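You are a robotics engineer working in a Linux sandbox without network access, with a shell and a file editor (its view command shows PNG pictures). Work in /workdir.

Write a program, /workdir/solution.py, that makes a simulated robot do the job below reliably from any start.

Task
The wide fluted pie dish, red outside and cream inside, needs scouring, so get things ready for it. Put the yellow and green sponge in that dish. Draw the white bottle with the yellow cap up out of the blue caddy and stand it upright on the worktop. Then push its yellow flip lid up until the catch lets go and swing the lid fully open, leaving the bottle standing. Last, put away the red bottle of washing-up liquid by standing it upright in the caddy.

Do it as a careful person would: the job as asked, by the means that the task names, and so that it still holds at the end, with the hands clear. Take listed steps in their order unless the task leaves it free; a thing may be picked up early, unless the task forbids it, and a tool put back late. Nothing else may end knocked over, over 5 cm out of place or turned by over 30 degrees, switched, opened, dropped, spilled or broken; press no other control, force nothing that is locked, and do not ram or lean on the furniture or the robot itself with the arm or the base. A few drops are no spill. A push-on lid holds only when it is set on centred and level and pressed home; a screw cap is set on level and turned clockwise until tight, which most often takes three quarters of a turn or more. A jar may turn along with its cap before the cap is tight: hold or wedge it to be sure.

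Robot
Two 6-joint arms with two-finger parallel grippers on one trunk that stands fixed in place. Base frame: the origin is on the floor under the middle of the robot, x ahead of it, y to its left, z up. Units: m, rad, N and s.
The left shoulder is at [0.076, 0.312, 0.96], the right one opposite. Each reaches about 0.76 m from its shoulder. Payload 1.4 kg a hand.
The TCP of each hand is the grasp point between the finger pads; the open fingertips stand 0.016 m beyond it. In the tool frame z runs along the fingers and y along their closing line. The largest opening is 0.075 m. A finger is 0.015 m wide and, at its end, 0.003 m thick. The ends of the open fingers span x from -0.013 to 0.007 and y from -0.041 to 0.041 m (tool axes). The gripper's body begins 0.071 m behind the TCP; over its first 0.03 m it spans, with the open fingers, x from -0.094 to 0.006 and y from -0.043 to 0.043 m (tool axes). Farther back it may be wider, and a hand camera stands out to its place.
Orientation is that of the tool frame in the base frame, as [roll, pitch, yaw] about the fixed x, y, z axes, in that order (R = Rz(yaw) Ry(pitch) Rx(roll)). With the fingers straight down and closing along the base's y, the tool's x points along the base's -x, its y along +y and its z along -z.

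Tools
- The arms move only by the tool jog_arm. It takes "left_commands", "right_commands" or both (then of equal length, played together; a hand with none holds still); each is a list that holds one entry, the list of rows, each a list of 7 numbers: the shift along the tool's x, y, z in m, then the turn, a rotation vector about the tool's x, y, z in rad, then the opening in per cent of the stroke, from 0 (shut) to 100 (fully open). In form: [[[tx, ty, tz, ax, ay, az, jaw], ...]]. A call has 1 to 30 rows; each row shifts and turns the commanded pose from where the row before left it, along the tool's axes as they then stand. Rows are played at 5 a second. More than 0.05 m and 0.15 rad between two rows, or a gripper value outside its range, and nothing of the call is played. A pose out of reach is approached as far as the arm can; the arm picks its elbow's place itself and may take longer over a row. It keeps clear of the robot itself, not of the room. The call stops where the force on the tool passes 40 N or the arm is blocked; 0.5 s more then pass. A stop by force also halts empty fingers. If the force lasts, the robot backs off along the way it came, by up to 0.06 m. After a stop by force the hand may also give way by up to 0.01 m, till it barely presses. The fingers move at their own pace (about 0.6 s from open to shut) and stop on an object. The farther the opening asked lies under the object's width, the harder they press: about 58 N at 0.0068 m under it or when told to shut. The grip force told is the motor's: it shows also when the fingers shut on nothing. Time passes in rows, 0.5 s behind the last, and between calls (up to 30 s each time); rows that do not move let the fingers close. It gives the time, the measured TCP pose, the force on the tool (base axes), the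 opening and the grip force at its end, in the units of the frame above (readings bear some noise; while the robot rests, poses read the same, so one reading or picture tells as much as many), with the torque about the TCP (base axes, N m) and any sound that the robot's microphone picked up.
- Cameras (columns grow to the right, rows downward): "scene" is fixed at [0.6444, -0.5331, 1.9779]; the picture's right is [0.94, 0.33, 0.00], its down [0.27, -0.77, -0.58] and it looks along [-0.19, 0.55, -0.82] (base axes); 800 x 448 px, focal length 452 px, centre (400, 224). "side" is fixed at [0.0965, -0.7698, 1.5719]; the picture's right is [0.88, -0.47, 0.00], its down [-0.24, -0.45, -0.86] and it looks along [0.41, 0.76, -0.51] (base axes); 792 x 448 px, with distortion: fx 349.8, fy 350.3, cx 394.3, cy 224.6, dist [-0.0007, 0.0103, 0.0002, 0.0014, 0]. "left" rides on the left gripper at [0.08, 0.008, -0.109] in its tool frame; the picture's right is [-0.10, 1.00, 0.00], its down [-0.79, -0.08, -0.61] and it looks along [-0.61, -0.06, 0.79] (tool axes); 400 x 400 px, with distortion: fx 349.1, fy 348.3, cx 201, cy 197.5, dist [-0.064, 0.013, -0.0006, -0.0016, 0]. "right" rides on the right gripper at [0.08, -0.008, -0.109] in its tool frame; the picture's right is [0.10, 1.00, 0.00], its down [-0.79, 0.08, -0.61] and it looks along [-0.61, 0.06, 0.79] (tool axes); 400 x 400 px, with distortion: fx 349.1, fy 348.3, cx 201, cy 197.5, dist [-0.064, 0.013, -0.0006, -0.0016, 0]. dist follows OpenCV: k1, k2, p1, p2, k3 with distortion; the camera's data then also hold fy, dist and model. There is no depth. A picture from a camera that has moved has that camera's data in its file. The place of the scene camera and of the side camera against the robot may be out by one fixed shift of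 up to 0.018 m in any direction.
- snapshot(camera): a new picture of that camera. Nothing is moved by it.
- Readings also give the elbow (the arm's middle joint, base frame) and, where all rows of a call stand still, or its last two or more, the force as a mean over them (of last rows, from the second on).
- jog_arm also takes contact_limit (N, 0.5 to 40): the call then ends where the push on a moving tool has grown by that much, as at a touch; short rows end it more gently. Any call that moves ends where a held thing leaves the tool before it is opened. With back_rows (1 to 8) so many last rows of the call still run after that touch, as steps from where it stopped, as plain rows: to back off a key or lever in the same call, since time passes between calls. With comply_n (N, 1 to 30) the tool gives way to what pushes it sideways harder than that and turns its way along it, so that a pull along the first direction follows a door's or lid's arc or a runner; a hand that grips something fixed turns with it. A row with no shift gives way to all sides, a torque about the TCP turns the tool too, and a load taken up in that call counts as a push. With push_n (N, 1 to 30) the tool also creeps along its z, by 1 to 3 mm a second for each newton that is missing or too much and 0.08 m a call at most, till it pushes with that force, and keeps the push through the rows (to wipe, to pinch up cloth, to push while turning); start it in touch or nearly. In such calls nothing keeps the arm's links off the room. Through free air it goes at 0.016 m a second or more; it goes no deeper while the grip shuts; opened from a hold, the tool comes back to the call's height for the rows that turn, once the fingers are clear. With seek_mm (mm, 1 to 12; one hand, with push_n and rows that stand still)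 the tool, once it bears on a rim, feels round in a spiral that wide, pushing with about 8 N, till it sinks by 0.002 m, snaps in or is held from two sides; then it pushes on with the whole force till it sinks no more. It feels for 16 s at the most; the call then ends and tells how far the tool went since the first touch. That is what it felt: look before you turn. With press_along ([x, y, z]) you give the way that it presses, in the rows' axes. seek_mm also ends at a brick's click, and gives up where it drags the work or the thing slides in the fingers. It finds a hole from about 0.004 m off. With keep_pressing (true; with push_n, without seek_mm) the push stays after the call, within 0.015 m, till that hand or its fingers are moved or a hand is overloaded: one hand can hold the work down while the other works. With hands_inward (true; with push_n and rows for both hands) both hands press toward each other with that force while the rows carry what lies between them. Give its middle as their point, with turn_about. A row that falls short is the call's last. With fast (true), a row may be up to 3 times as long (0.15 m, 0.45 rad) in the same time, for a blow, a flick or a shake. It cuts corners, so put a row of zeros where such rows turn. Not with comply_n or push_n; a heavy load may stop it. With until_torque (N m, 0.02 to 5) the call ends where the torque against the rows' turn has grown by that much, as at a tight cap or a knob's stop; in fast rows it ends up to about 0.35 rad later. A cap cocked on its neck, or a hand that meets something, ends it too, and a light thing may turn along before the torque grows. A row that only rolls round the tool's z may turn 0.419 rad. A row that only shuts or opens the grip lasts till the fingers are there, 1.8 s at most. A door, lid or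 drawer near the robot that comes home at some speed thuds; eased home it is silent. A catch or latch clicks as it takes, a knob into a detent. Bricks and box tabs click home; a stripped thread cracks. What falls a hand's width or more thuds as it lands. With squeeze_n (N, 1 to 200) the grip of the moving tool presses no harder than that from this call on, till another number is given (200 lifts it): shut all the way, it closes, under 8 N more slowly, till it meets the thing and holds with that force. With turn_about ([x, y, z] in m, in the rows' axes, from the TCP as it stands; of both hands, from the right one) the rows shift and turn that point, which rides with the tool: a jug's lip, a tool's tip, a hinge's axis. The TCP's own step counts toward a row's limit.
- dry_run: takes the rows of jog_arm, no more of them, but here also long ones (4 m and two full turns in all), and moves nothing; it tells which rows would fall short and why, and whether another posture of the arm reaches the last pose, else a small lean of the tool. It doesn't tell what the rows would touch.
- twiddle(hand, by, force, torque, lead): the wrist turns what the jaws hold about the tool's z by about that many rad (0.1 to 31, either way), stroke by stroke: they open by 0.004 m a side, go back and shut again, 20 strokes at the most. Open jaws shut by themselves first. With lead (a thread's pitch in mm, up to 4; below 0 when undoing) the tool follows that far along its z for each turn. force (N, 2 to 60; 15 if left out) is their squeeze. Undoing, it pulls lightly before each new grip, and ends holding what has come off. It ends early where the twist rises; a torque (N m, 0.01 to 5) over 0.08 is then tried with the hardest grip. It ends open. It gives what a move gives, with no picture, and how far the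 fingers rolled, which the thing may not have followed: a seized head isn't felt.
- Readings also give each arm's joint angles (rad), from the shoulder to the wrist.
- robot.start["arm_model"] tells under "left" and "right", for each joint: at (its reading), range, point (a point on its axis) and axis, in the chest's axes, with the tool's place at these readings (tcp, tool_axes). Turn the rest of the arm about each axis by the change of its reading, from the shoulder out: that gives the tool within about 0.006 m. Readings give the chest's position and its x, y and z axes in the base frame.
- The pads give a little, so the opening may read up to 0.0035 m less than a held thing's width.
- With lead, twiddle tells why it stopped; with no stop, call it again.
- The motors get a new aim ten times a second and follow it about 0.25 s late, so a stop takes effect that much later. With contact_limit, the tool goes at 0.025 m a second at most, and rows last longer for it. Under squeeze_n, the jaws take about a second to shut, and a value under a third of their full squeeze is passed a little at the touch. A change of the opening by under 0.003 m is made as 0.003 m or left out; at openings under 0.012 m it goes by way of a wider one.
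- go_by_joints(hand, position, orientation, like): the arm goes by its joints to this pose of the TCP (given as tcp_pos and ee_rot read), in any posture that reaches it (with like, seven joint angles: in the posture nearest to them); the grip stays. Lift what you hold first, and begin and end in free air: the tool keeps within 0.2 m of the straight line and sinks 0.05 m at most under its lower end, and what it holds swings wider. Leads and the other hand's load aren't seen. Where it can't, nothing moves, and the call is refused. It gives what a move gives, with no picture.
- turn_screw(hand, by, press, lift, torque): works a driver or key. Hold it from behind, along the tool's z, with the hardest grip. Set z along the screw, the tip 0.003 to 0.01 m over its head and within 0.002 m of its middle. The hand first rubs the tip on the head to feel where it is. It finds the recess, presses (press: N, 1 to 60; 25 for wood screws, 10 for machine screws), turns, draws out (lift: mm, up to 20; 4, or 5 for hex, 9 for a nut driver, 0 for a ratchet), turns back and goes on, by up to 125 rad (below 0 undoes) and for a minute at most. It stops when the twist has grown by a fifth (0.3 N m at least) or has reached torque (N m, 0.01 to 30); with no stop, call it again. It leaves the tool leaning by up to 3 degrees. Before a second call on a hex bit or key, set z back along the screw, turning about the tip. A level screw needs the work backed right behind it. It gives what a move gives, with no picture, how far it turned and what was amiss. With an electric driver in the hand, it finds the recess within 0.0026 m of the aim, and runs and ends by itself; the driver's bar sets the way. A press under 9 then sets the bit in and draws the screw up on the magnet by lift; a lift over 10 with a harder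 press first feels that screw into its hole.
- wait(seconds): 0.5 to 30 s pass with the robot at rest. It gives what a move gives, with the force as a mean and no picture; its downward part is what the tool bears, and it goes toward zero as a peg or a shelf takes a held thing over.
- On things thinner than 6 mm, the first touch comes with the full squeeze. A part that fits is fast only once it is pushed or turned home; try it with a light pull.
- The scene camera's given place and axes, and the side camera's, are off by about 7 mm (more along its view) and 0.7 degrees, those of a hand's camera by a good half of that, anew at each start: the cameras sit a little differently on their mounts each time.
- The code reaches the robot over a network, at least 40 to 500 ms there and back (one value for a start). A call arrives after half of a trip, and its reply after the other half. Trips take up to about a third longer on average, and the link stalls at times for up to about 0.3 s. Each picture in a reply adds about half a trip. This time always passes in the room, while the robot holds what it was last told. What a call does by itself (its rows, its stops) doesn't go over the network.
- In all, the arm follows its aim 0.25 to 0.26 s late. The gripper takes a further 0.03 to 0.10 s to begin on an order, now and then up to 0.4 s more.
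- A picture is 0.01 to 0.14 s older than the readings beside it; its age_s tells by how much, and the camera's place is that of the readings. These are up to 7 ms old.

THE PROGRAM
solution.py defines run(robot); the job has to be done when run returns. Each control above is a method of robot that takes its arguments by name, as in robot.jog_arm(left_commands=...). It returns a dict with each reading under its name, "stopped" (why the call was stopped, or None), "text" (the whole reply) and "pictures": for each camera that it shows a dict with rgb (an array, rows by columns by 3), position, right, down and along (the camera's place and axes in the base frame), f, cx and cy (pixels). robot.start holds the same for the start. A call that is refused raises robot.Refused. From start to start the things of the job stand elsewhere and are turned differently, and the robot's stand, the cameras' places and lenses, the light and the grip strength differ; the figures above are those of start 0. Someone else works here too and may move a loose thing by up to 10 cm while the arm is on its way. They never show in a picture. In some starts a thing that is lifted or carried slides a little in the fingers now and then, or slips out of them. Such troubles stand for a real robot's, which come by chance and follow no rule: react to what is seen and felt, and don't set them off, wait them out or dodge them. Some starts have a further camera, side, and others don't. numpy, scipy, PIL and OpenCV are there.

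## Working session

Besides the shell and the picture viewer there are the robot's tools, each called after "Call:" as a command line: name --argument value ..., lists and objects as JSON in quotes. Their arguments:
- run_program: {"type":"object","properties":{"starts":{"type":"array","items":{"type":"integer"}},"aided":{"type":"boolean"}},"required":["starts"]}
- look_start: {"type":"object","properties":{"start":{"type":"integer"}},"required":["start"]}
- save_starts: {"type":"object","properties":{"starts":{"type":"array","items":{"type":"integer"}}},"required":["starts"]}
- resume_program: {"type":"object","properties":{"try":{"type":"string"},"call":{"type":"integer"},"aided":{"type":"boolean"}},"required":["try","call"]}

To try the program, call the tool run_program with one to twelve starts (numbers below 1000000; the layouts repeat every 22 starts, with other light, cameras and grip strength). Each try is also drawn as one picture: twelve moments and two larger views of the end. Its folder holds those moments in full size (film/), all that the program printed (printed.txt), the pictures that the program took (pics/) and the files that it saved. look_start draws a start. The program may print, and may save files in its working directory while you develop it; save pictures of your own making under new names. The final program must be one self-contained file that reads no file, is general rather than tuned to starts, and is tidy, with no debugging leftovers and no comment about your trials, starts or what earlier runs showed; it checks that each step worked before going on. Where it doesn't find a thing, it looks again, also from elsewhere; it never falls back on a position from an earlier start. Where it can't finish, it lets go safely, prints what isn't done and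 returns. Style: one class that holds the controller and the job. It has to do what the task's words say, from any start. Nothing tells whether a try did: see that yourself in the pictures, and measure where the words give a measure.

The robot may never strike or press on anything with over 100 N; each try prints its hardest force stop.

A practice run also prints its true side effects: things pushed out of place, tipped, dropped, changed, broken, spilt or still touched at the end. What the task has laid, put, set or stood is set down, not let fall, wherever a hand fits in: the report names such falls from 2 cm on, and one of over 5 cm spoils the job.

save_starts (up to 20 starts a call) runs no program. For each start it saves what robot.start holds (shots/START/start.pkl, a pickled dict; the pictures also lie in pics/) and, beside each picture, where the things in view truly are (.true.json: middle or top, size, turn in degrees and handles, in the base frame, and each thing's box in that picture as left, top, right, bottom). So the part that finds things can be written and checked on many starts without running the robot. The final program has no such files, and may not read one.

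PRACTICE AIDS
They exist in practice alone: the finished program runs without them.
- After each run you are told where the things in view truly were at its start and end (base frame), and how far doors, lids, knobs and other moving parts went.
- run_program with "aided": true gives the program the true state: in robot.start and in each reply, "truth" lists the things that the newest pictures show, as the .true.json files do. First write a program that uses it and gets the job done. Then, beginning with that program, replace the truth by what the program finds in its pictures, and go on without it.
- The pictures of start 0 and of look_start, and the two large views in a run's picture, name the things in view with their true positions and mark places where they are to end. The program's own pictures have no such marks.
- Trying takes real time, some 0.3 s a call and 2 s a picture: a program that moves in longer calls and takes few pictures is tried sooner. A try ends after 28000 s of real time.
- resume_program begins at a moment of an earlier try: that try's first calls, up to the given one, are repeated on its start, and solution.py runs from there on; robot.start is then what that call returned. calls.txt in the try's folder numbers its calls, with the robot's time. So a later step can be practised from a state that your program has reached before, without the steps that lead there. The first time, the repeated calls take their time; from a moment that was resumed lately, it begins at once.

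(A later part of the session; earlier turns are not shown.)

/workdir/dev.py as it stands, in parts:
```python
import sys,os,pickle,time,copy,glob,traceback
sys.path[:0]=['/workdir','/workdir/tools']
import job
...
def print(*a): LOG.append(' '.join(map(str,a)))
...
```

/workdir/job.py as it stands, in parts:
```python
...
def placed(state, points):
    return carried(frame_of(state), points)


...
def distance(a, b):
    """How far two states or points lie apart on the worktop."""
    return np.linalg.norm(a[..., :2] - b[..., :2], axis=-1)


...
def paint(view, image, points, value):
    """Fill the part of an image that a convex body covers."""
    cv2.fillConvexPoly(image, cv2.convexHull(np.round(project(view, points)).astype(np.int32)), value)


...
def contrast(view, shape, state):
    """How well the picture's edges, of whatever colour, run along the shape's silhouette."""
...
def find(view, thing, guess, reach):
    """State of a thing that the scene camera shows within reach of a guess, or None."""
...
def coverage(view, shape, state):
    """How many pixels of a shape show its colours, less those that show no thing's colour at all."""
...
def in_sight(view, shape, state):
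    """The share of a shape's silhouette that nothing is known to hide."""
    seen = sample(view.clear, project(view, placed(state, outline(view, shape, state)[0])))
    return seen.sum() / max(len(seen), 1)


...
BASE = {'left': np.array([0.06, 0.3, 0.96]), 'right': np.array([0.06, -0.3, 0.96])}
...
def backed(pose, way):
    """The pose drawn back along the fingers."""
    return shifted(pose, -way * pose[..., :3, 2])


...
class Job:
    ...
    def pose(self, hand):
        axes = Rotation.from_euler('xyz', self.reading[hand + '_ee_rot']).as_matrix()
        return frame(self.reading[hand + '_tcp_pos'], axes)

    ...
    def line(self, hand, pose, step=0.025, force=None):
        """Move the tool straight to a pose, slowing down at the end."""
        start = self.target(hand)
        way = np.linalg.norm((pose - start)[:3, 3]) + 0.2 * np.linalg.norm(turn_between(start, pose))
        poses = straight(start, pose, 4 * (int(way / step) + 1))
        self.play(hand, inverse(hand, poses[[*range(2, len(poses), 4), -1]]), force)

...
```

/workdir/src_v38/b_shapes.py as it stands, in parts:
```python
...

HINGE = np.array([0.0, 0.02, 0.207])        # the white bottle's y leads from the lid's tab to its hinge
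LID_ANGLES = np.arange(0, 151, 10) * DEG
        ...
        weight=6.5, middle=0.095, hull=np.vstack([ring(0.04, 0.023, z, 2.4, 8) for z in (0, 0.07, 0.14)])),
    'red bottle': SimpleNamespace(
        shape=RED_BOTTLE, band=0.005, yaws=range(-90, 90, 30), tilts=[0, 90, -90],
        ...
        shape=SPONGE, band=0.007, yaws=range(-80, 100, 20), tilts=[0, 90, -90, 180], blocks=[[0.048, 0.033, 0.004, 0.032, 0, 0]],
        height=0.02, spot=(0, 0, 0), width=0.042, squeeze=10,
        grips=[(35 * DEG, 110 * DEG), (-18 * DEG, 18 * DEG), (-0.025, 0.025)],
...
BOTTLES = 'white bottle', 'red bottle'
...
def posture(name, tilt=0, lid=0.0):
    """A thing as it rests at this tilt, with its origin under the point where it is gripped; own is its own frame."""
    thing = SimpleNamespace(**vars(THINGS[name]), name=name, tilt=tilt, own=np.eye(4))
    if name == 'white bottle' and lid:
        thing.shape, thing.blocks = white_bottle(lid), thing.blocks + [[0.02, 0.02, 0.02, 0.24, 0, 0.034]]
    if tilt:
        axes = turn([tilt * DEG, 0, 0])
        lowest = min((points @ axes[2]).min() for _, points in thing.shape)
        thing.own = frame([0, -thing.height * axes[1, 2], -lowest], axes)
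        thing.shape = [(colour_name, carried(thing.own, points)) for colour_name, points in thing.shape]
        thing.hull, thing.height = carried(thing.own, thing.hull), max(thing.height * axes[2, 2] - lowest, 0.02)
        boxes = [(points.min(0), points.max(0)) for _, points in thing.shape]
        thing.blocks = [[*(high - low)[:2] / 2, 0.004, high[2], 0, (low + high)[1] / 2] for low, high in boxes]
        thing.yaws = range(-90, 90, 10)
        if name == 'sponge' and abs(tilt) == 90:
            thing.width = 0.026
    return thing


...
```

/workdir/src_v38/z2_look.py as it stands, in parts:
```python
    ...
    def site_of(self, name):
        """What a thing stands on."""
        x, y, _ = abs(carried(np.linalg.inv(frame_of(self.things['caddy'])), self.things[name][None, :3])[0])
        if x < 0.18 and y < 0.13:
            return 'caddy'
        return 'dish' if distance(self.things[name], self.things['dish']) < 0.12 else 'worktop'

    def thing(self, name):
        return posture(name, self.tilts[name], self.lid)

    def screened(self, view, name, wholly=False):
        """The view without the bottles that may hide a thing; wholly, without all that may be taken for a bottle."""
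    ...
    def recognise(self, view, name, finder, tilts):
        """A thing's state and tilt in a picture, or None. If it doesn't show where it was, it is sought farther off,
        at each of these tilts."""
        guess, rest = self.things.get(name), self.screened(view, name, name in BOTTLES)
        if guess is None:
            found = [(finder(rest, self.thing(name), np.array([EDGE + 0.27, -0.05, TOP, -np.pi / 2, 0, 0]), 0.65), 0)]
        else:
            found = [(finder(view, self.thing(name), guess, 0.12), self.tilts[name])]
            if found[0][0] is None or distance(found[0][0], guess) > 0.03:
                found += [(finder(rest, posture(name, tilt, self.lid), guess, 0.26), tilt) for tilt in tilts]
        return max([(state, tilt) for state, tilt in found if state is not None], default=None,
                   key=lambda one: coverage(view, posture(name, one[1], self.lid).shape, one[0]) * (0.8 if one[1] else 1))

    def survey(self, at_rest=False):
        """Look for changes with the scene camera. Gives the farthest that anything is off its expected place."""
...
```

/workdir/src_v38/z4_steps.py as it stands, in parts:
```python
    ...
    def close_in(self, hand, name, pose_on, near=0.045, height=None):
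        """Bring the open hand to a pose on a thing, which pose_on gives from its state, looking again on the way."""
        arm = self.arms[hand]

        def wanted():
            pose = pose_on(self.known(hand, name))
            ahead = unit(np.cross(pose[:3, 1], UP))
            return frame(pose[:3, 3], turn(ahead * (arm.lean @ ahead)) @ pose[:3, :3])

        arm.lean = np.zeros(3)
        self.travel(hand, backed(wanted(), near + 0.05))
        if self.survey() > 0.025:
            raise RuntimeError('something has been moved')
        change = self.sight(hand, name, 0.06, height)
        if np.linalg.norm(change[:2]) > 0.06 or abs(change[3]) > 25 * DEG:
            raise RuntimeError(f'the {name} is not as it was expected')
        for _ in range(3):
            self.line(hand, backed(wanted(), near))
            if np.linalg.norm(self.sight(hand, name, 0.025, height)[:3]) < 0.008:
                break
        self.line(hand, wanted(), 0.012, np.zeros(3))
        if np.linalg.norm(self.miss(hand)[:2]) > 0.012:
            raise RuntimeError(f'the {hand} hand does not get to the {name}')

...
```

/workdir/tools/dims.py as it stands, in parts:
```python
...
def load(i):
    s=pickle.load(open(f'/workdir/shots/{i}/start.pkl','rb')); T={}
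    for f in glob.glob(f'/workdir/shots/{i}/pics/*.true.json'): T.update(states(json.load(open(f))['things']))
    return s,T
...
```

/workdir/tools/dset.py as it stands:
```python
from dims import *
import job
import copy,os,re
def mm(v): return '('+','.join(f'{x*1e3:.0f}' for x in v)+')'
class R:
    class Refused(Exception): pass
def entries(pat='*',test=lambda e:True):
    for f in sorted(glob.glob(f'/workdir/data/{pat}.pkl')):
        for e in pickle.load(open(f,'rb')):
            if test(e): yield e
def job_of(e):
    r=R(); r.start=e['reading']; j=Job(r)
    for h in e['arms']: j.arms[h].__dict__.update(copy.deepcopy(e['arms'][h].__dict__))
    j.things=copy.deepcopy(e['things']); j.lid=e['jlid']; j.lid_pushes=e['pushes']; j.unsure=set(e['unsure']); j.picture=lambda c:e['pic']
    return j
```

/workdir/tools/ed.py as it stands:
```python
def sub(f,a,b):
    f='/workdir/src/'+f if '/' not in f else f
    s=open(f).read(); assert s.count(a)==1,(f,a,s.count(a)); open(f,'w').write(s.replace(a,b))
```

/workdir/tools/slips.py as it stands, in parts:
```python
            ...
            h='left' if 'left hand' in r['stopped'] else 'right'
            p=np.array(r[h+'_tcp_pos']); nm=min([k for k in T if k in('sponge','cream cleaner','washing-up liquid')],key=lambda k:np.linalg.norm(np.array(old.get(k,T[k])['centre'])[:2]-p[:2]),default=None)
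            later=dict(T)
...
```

View /workdir/view/p.png

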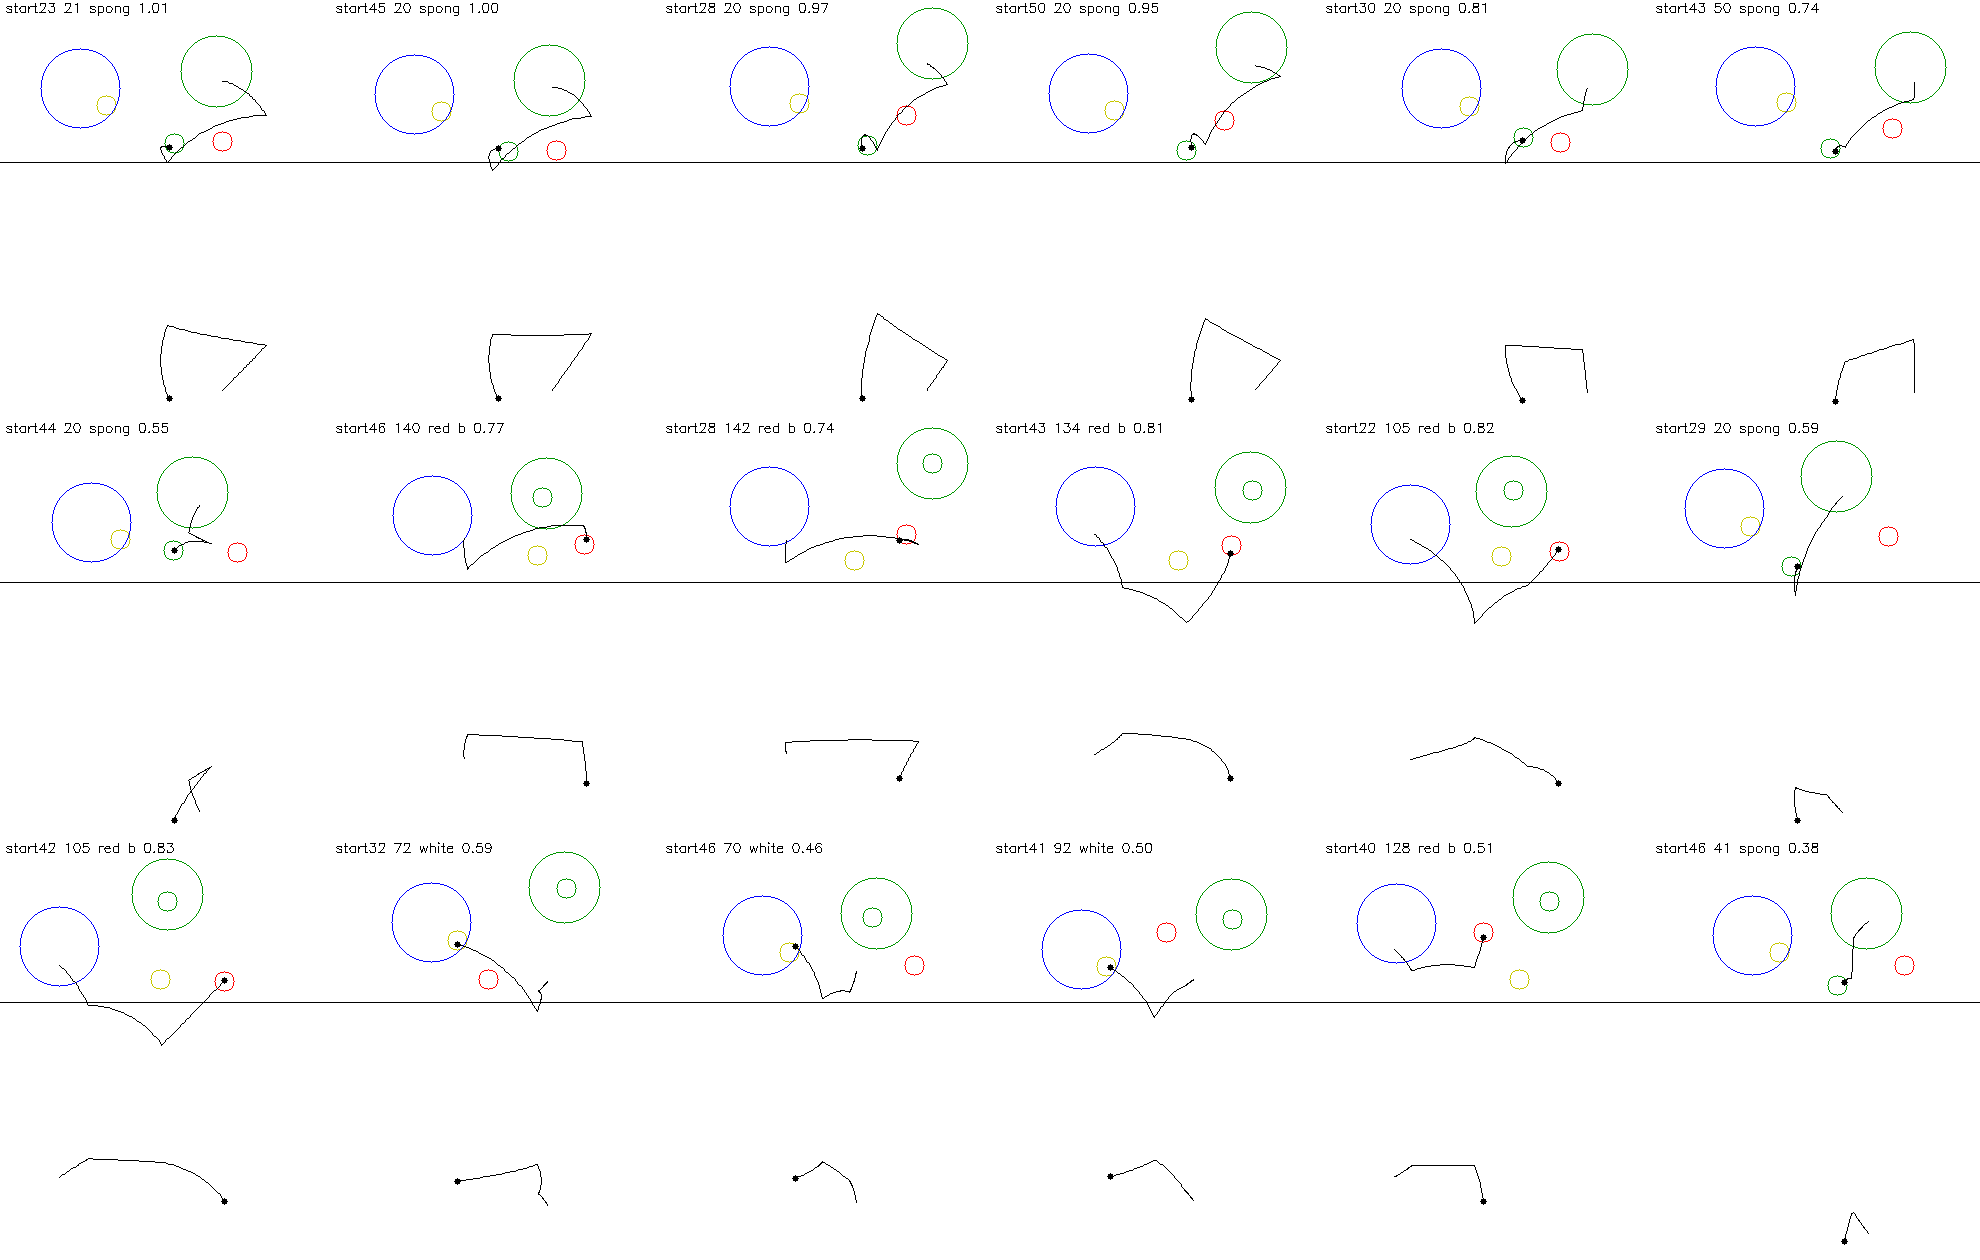

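```bash
cd /workdir; cat > /tmp/e4.py <<'EOF'
import sys; sys.path.insert(0,'/workdir/tools')
from ed import sub
sub('z4_steps.py','''        for _ in range(3):
            self.line(hand, backed(wanted(), near))
            if np.linalg.norm(self.sight(hand, name, 0.025, height)[:3]) < 0.008:
                break
''','''        for _ in range(4):
            self.line(hand, backed(wanted(), near))
            self.sight(hand, name, 0.025, height)
            off = (np.linalg.inv(backed(wanted(), near)) @ self.pose(hand))[:3, 3]
            if np.linalg.norm(off) < 0.008 and abs(off[1]) < 0.0025:
                break
''')
sub('b_shapes.py','height=0.02, spot=(0, 0, 0)','height=0.024, spot=(0, 0, 0)')
sub('b_shapes.py','lowest, 0.02)','lowest, 0.024)')
sub('z2_look.py','''            found = [(finder(view, self.thing(name), guess, 0.12), self.tilts[name])]
            if found[0][0] is None or distance(found[0][0], guess) > 0.03:
''','''            found = [(finder(view, self.thing(name), guess, 0.12), self.tilts[name])]
            if found[0][0] is None or distance(found[0][0], guess) > 0.03:
                found.append((finder(view, self.thing(name), guess, 0.02), self.tilts[name]))
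''')
EOF
python3 /tmp/e4.py; python3 tools/build.py; cat > tools/fs.py <<'EOF'
"""fs.py PART NPARTS: every scene find of the bottles (all tilts, near and wide) with its measures and its error"""
from dset import *
TN={'white bottle':'cream cleaner','red bottle':'washing-up liquid'}
os_,ofit=job.search,job.fit; last={}
def s2(*a):
    r=os_(*a); last['score']=r[0]; return r
def fit2(*a):
    r=ofit(*a); last['fit']=r; return r
job.search,job.fit=s2,fit2
out=[]; i=0
for pat in('02*','03*'):
  for e in entries(pat,lambda e:e['cam']=='scene' and len(e['things'])==5 and len(e['T'])==5):
    j=job_of(e); T=e['T']
    if any(a.holds for a in j.arms.values()) or not all(j.pose(h)[0,3]<0.3 for h in BASE): continue
    i+=1
    if i%int(sys.argv[2])!=int(sys.argv[1]): continue
    views={}
    j.check=lambda n,v,r:views.__setitem__(n,v) or 0; j.survey(True)
    ref=np.median([(j.things[n]-T[n])[:2] for n in j.things],0)
    for n in BOTTLES:
        v=j.screened(views[n],n); rest=j.screened(v,n,True); g=j.things[n]; tt=e['truth'][TN[n]].get('tilt') or 0
        for vv,tilt,reach in((v,0,0.02),(v,0,0.12),(rest,0,0.26),(rest,90,0.26),(rest,-90,0.26)):
            th=job.posture(n,tilt,j.lid); r=job.find(vv,th,g,reach); s=last['fit'][0]
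            m=np.zeros(v.clear.shape,np.uint8)
            for _,p in th.shape: paint(v,m,placed(s,p),1)
            out.append(dict(run=e['run'],call=e['call'],name=n,tilt=tilt,reach=reach,ok=r is not None,tt=tt,err=np.linalg.norm((s-T[n])[:2]-ref),score=last['score'],sup=last['fit'][1],
                sight=in_sight(vv,th.shape,s),cov=coverage(v,th.shape,s),area=(m*v.clear).sum(),con=contrast(v,th.shape,s),lid=j.lid,site=j.site_of(n),state=s))
pickle.dump(out,open(f'/tmp/fs_{sys.argv[1]}.pkl','wb'))
EOF
cd tools; export OMP_NUM_THREADS=1; time (python3 fs.py 0 2 & python3 fs.py 1 2; wait)
```

```text
Still running in the background as job /tmp/bash_jobs.1000/4394b6e5c38b (pid 9533).
```

```bash
ls -la /tmp/fs_*; ps aux | grep fs.py | head
```

```text
agent     9887  0.0  0.0   4320  2688 ?        S    18:53   0:00 grep fs.py
ls: cannot access '/tmp/fs_*': No such file or directory
```

```bash
cd /workdir/tools; cat > fsc.py <<'EOF'
import pickle,glob,numpy as np
O=sum([pickle.load(open(f,'rb')) for f in glob.glob('/tmp/fs_*.pkl')],[])
q=lambda S,f,p=(0,1,5,50,95,99,100):'/'.join(f'{x:.2f}' for x in np.percentile([f(o) for o in S],p)) if S else ''
share=lambda o:o['cov']/max(o['area'],1)
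for n in('white bottle','red bottle'):
    A=[o for o in O if o['name']==n]
    for lab,S in(('true upright',[o for o in A if o['tt']<10 and not o['tilt'] and o['err']<0.025]),('false upright',[o for o in A if not o['tilt'] and (o['tt']>10 or o['err']>0.025)]),
                 ('false tipped',[o for o in A if o['tilt'] and o['tt']<10]),('tipped on tipped',[o for o in A if o['tilt'] and o['tt']>10])):
        K=[o for o in S if o['ok']]
        print(n,lab,len(S),'passed',len(K),'share',q(K,share),'score',q(K,lambda o:o['score']),'con',q(K,lambda o:o['con']))
    for reach in(0.02,0.12,0.26):
        S=[o for o in A if o['tt']<10 and not o['tilt'] and o['reach']==reach]
        print('   reach',reach,len(S),'none',sum(not o['ok'] for o in S),'wrong',[(o['run'],o['call'],round(o['err']*1e3),round(share(o),2)) for o in S if o['ok'] and o['err']>0.025][:12])
    print('   tipped',[(o['run'],o['call'],o['tilt'],o['reach'],o['ok'],round(o['err']*1e3),round(share(o),2),round(o['cov'])) for o in A if o['tt']>10][:25])
    print('   lowest true',[(o['run'],o['call'],o['reach'],round(share(o),2),round(o['sight'],2)) for o in sorted([o for o in A if o['tt']<10 and not o['tilt'] and o['err']<0.025 and o['ok']],key=share)[:10]])
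EOF
python3 fsc.py
```

```text
white bottle true upright 832 passed 822 share -0.03/0.05/0.28/0.58/0.85/0.91/0.95 score 0.26/0.34/0.48/0.71/0.81/0.84/0.85 con 6.57/8.86/9.56/11.66/13.93/14.68/15.06
white bottle false upright 59 passed 26 share -0.63/-0.58/-0.42/-0.07/0.26/0.26/0.26 score 0.25/0.26/0.26/0.31/0.44/0.45/0.45 con 3.87/4.16/5.05/6.39/7.92/8.17/8.25
white bottle false tipped 574 passed 526 share -0.83/-0.74/-0.63/0.06/0.52/0.84/0.95 score 0.28/0.31/0.37/0.54/0.64/0.67/0.73 con 3.66/4.05/4.77/6.39/9.27/9.99/10.57
white bottle tipped on tipped 20 passed 20 share -0.58/-0.58/-0.58/-0.38/0.12/0.17/0.19 score 0.47/0.48/0.50/0.59/0.62/0.62/0.62 con 5.05/5.06/5.11/5.51/7.03/7.50/7.62
   reach 0.02 287 none 5 wrong [('021_start14', 149, 53, np.float32(0.26)), ('021_start14', 152, 53, np.float32(0.25)), ('022_start34', 33, 25, np.float32(0.19)), ('022_start34', 47, 25, np.float32(0.19))]
   reach 0.12 287 none 0 wrong [('021_start14', 149, 53, np.float32(0.26)), ('022_start34', 40, 31, np.float32(0.19)), ('021_start14', 142, 53, np.float32(0.26)), ('021_start14', 152, 53, np.float32(0.25)), ('038_start46', 113, 49, np.float32(-0.16))]
   reach 0.26 287 none 15 wrong [('021_start14', 149, 53, np.float32(0.26)), ('035_start24', 30, 209, np.float32(-0.35)), ('038_start40', 138, 56, np.float32(-0.07)), ('038_start49', 160, 51, np.float32(-0.44)), ('021_start14', 142, 53, np.float32(0.26)), ('021_start14', 152, 53, np.float32(0.25)), ('022_start10', 47, 151, np.float32(-0.27)), ('035_start24', 9, 204, np.float32(-0.34)), ('038_start40', 113, 54, np.float32(-0.07)), ('038_start46', 113, 49, np.float32(-0.16))]
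   tipped [('038_start44', 128, 0, 0.02, False, 63, np.float32(-0.5), -2117), ('038_start44', 128, 0, 0.12, False, 127, np.float32(0.14), 442), ('038_start44', 128, 0, 0.26, False, 225, np.float32(-0.56), -2985), ('038_start44', 128, 90, 0.26, True, 63, np.float32(-0.58), -1648), ('038_start44', 128, -90, 0.26, True, 60, np.float32(-0.21), -878), ('038_start44', 140, 0, 0.02, False, 64, np.float32(-0.5), -2110), ('038_start44', 140, 0, 0.12, False, 127, np.float32(0.15), 451), ('038_start44', 140, 0, 0.26, False, 225, np.float32(-0.56), -2972), ('038_start44', 140, 90, 0.26, True, 62, np.float32(-0.58), -1657), ('038_start44', 140, -90, 0.26, True, 60, np.float32(-0.21), -893), ('038_start44', 152, 0, 0.02, False, 64, np.float32(-0.5), -2113), ('038_start44', 152, 0, 0.12, False, 128, np.float32(0.14), 416), ('038_start44', 152, 0, 0.26, False, 225, np.float32(-0.55), -2957), ('038_start44', 152, 90, 0.26, True, 63, np.float32(-0.58), -1662), ('038_start44', 152, -90, 0.26, True, 60, np.float32(-0.19), -789), ('038_start46', 123, 0, 0.02, False, 77, np.float32(0.02), 47), ('038_start46', 123, 0, 0.12, False, 60, np.float32(-0.14), -307), ('038_start46', 123, 0, 0.26, True, 130, np.float32(-0.16), -350), ('038_start46', 123, 90, 0.26, True, 66, np.float32(-0.55), -1433), ('038_start46', 123, -90, 0.26, True, 83, np.float32(-0.24), -656), ('038_start46', 167, 0, 0.02, False, 28, np.float32(0.15), 325), ('038_start46', 167, 0, 0.12, True, 124, np.float32(-0.08), -174), ('038_start46', 167, 0, 0.26, True, 92, np.float32(-0.33), -714), ('038_start46', 167, 90, 0.26, True, 63, np.float32(-0.4), -999), ('038_start46', 167, -90, 0.26, True, 60, np.float32(-0.55), -1632)]
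   lowest true [('035_start22', 58, 0.12, np.float32(-0.03), np.float32(1.0)), ('035_start22', 58, 0.26, np.float32(-0.02), np.float32(1.0)), ('035_start22', 58, 0.02, np.float32(-0.02), np.float32(1.0)), ('035_start22', 89, 0.12, np.float32(0.01), np.float32(1.0)), ('035_start22', 89, 0.02, np.float32(0.01), np.float32(1.0)), ('035_start22', 89, 0.26, np.float32(0.01), np.float32(1.0)), ('035_start22', 116, 0.26, np.float32(0.01), np.float32(1.0)), ('035_start22', 116, 0.02, np.float32(0.01), np.float32(1.0)), ('035_start22', 116, 0.12, np.float32(0.01), np.float32(1.0)), ('021_start3', 108, 0.12, np.float32(0.2), np.float32(1.0))]
red bottle true upright 855 passed 838 share 0.07/0.10/0.28/0.57/0.74/0.75/0.76 score 0.29/0.33/0.38/0.60/0.74/0.77/0.78 con 7.91/8.53/9.05/10.80/12.36/12.65/12.84
red bottle false upright 36 passed 1 share 0.08/0.08/0.08/0.08/0.08/0.08/0.08 score 0.28/0.28/0.28/0.28/0.28/0.28/0.28 con 5.99/5.99/5.99/5.99/5.99/5.99/5.99
red bottle false tipped 588 passed 370 share -0.23/-0.18/-0.02/0.34/0.61/0.69/0.75 score 0.25/0.25/0.26/0.33/0.44/0.48/0.52 con 5.07/5.38/5.93/8.24/9.85/10.22/10.68
red bottle tipped on tipped 6 passed 3 share 0.24/0.24/0.24/0.24/0.43/0.44/0.45 score 0.33/0.33/0.33/0.35/0.36/0.36/0.36 con 10.96/10.96/10.96/10.97/11.30/11.33/11.34
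   reach 0.02 294 none 10 wrong [('033_start19', 34, 58, np.float32(0.08))]
   reach 0.12 294 none 8 wrong []
   reach 0.26 294 none 25 wrong []
   tipped [('021_start14', 149, 0, 0.02, False, 158, np.float32(-0.34), -472), ('021_start14', 149, 0, 0.12, False, 158, np.float32(-0.33), -469), ('021_start14', 149, 0, 0.26, False, 133, np.float32(-0.23), -315), ('021_start14', 149, 90, 0.26, True, 93, np.float32(0.24), 470), ('021_start14', 149, -90, 0.26, False, 93, np.float32(-0.19), -365), ('021_start14', 142, 0, 0.02, False, 107, np.float32(-0.35), -543), ('021_start14', 142, 0, 0.12, False, 97, np.float32(-0.18), -236), ('021_start14', 142, 0, 0.26, False, 121, np.float32(-0.34), -354), ('021_start14', 142, 90, 0.26, True, 94, np.float32(0.45), 354), ('021_start14', 142, -90, 0.26, False, 104, np.float32(-0.33), -594), ('021_start14', 152, 0, 0.02, False, 150, np.float32(-0.26), -369), ('021_start14', 152, 0, 0.12, False, 149, np.float32(-0.26), -358), ('021_start14', 152, 0, 0.26, False, 133, np.float32(-0.23), -319), ('021_start14', 152, 90, 0.26, True, 92, np.float32(0.24), 463), ('021_start14', 152, -90, 0.26, False, 93, np.float32(-0.17), -341)]
   lowest true [('033_start34', 123, 0.12, np.float32(0.07), np.float32(1.0)), ('033_start34', 123, 0.02, np.float32(0.08), np.float32(1.0)), ('032_start16', 158, 0.26, np.float32(0.08), np.float32(0.94)), ('035_start34', 138, 0.02, np.float32(0.08), np.float32(1.0)), ('032_start16', 158, 0.02, np.float32(0.08), np.float32(1.0)), ('032_start16', 158, 0.12, np.float32(0.09), np.float32(1.0)), ('035_start25', 144, 0.26, np.float32(0.09), np.float32(1.0)), ('035_start25', 144, 0.02, np.float32(0.09), np.float32(1.0)), ('035_start25', 144, 0.12, np.float32(0.09), np.float32(1.0)), ('035_start34', 138, 0.12, np.float32(0.11), np.float32(1.0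))]
```

```bash
cd /workdir/tools; export OMP_NUM_THREADS=1; python3 - <<'EOF'
import pickle,glob,numpy as np
O=sum([pickle.load(open(f,'rb')) for f in glob.glob('/tmp/fs_*.pkl')],[])
for o in O:
    if not o['tilt'] and o['ok'] and ((o['tt']>10 or o['err']>0.025) or o['con']<8.2): print(o['run'],o['call'],o['name'][0],o['reach'],o['tt'],f"err {o['err']*1e3:.0f} con {o['con']:.1f} share {o['cov']/o['area']:.2f} score {o['score']:.2f}")
EOF
cat > fs2.py <<'EOF'
from dset import *
C={}
for pat in('033*','035*','038*'):
  for e in entries(pat,lambda e:e['cam']=='scene' and len(e['things'])==5 and len(e['T'])==5):
    j=job_of(e)
    if any(a.holds for a in j.arms.values()): continue
    views={}; j.check=lambda n,v,r:views.__setitem__(n,v) or 0; j.survey(True)
    for n in('caddy','dish','sponge'):
        if n in e['shown'] and n not in j.unsure:
            v=j.screened(views[n],n); C.setdefault(n,[]).append((contrast(v,job.posture(n).shape,e['shown'][n][0]),e['run'],e['call']))
for n,c in C.items(): print(n,np.percentile([x[0] for x in c],[0,1,5,50]).round(1),[(round(float(x[0]),1),*x[1:]) for x in sorted(c)[:6]])
EOF
python3 fs2.py
```

```text
021_start14 149 w 0.02 0 err 53 con 7.9 share 0.26 score 0.27
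021_start14 149 w 0.12 0 err 53 con 7.9 share 0.26 score 0.26
021_start14 149 w 0.26 0 err 53 con 7.9 share 0.26 score 0.32
022_start34 26 w 0.02 0 err 24 con 7.0 share 0.34 score 0.41
022_start34 26 w 0.12 0 err 24 con 6.6 share 0.24 score 0.46
022_start34 26 w 0.26 0 err 24 con 6.6 share 0.25 score 0.49
022_start34 40 w 0.02 0 err 13 con 7.0 share 0.34 score 0.41
022_start34 40 w 0.12 0 err 31 con 6.9 share 0.19 score 0.45
033_start19 34 r 0.02 0 err 58 con 6.0 share 0.08 score 0.28
035_start24 30 w 0.26 0 err 209 con 5.0 share -0.35 score 0.25
035_start34 138 r 0.12 0 err 7 con 7.9 share 0.11 score 0.39
038_start40 138 w 0.26 0 err 56 con 6.0 share -0.07 score 0.38
038_start46 123 w 0.26 90 err 130 con 5.2 share -0.16 score 0.28
038_start46 167 w 0.12 90 err 124 con 5.8 share -0.08 score 0.33
038_start46 167 w 0.26 90 err 92 con 6.5 share -0.33 score 0.31
038_start49 160 w 0.26 0 err 51 con 8.3 share -0.44 score 0.35
021_start14 142 w 0.02 0 err 3 con 8.2 share 0.48 score 0.30
021_start14 142 w 0.12 0 err 53 con 7.9 share 0.26 score 0.32
021_start14 142 w 0.26 0 err 53 con 7.9 share 0.26 score 0.29
021_start14 152 w 0.02 0 err 53 con 7.9 share 0.25 score 0.27
021_start14 152 w 0.12 0 err 53 con 7.9 share 0.25 score 0.27
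021_start14 152 w 0.26 0 err 53 con 7.9 share 0.25 score 0.31
022_start10 47 w 0.26 0 err 151 con 6.2 share -0.27 score 0.30
022_start34 33 w 0.02 0 err 25 con 6.9 share 0.19 score 0.43
022_start34 33 w 0.12 0 err 21 con 6.6 share 0.27 score 0.44
022_start34 47 w 0.02 0 err 25 con 6.9 share 0.19 score 0.45
022_start34 47 w 0.12 0 err 21 con 7.0 share 0.34 score 0.44
022_start34 47 w 0.26 0 err 20 con 7.0 share 0.33 score 0.43
035_start24 9 w 0.26 0 err 204 con 5.1 share -0.34 score 0.26
038_start40 113 w 0.26 0 err 54 con 5.9 share -0.07 score 0.39
038_start44 117 w 0.26 90 err 171 con 6.1 share -0.34 score 0.36
038_start46 113 w 0.12 0 err 49 con 5.5 share -0.16 score 0.41
038_start46 113 w 0.26 0 err 49 con 5.5 share -0.16 score 0.40
038_start46 157 w 0.02 90 err 123 con 5.2 share -0.16 score 0.27
038_start46 157 w 0.12 90 err 185 con 3.9 share -0.63 score 0.27
038_start46 157 w 0.26 90 err 124 con 5.2 share -0.16 score 0.29
caddy [6.2 6.3 7.1 8.7] [(6.2, '035_start25', 87), (6.3, '035_start25', 119), (6.3, '035_start25', 58), (6.3, '035_start25', 144), (6.3, '035_start25', 117), (6.3, '035_start25', 35)]
dish [ 8.   8.5  8.7 11.4] [(8.0, '038_start46', 115), (8.2, '038_start48', 35), (8.4, '038_start46', 81), (8.4, '038_start46', 113), (8.5, '038_start46', 32), (8.5, '038_start46', 83)]
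sponge [0.  5.7 7.2 9.8] [(0.0, '038_start46', 32), (0.0, '038_start51', 11), (5.6, '035_start22', 9), (5.7, '035_start22', 11), (5.8, '038_start48', 35), (6.0, '033_start18', 9)]
```

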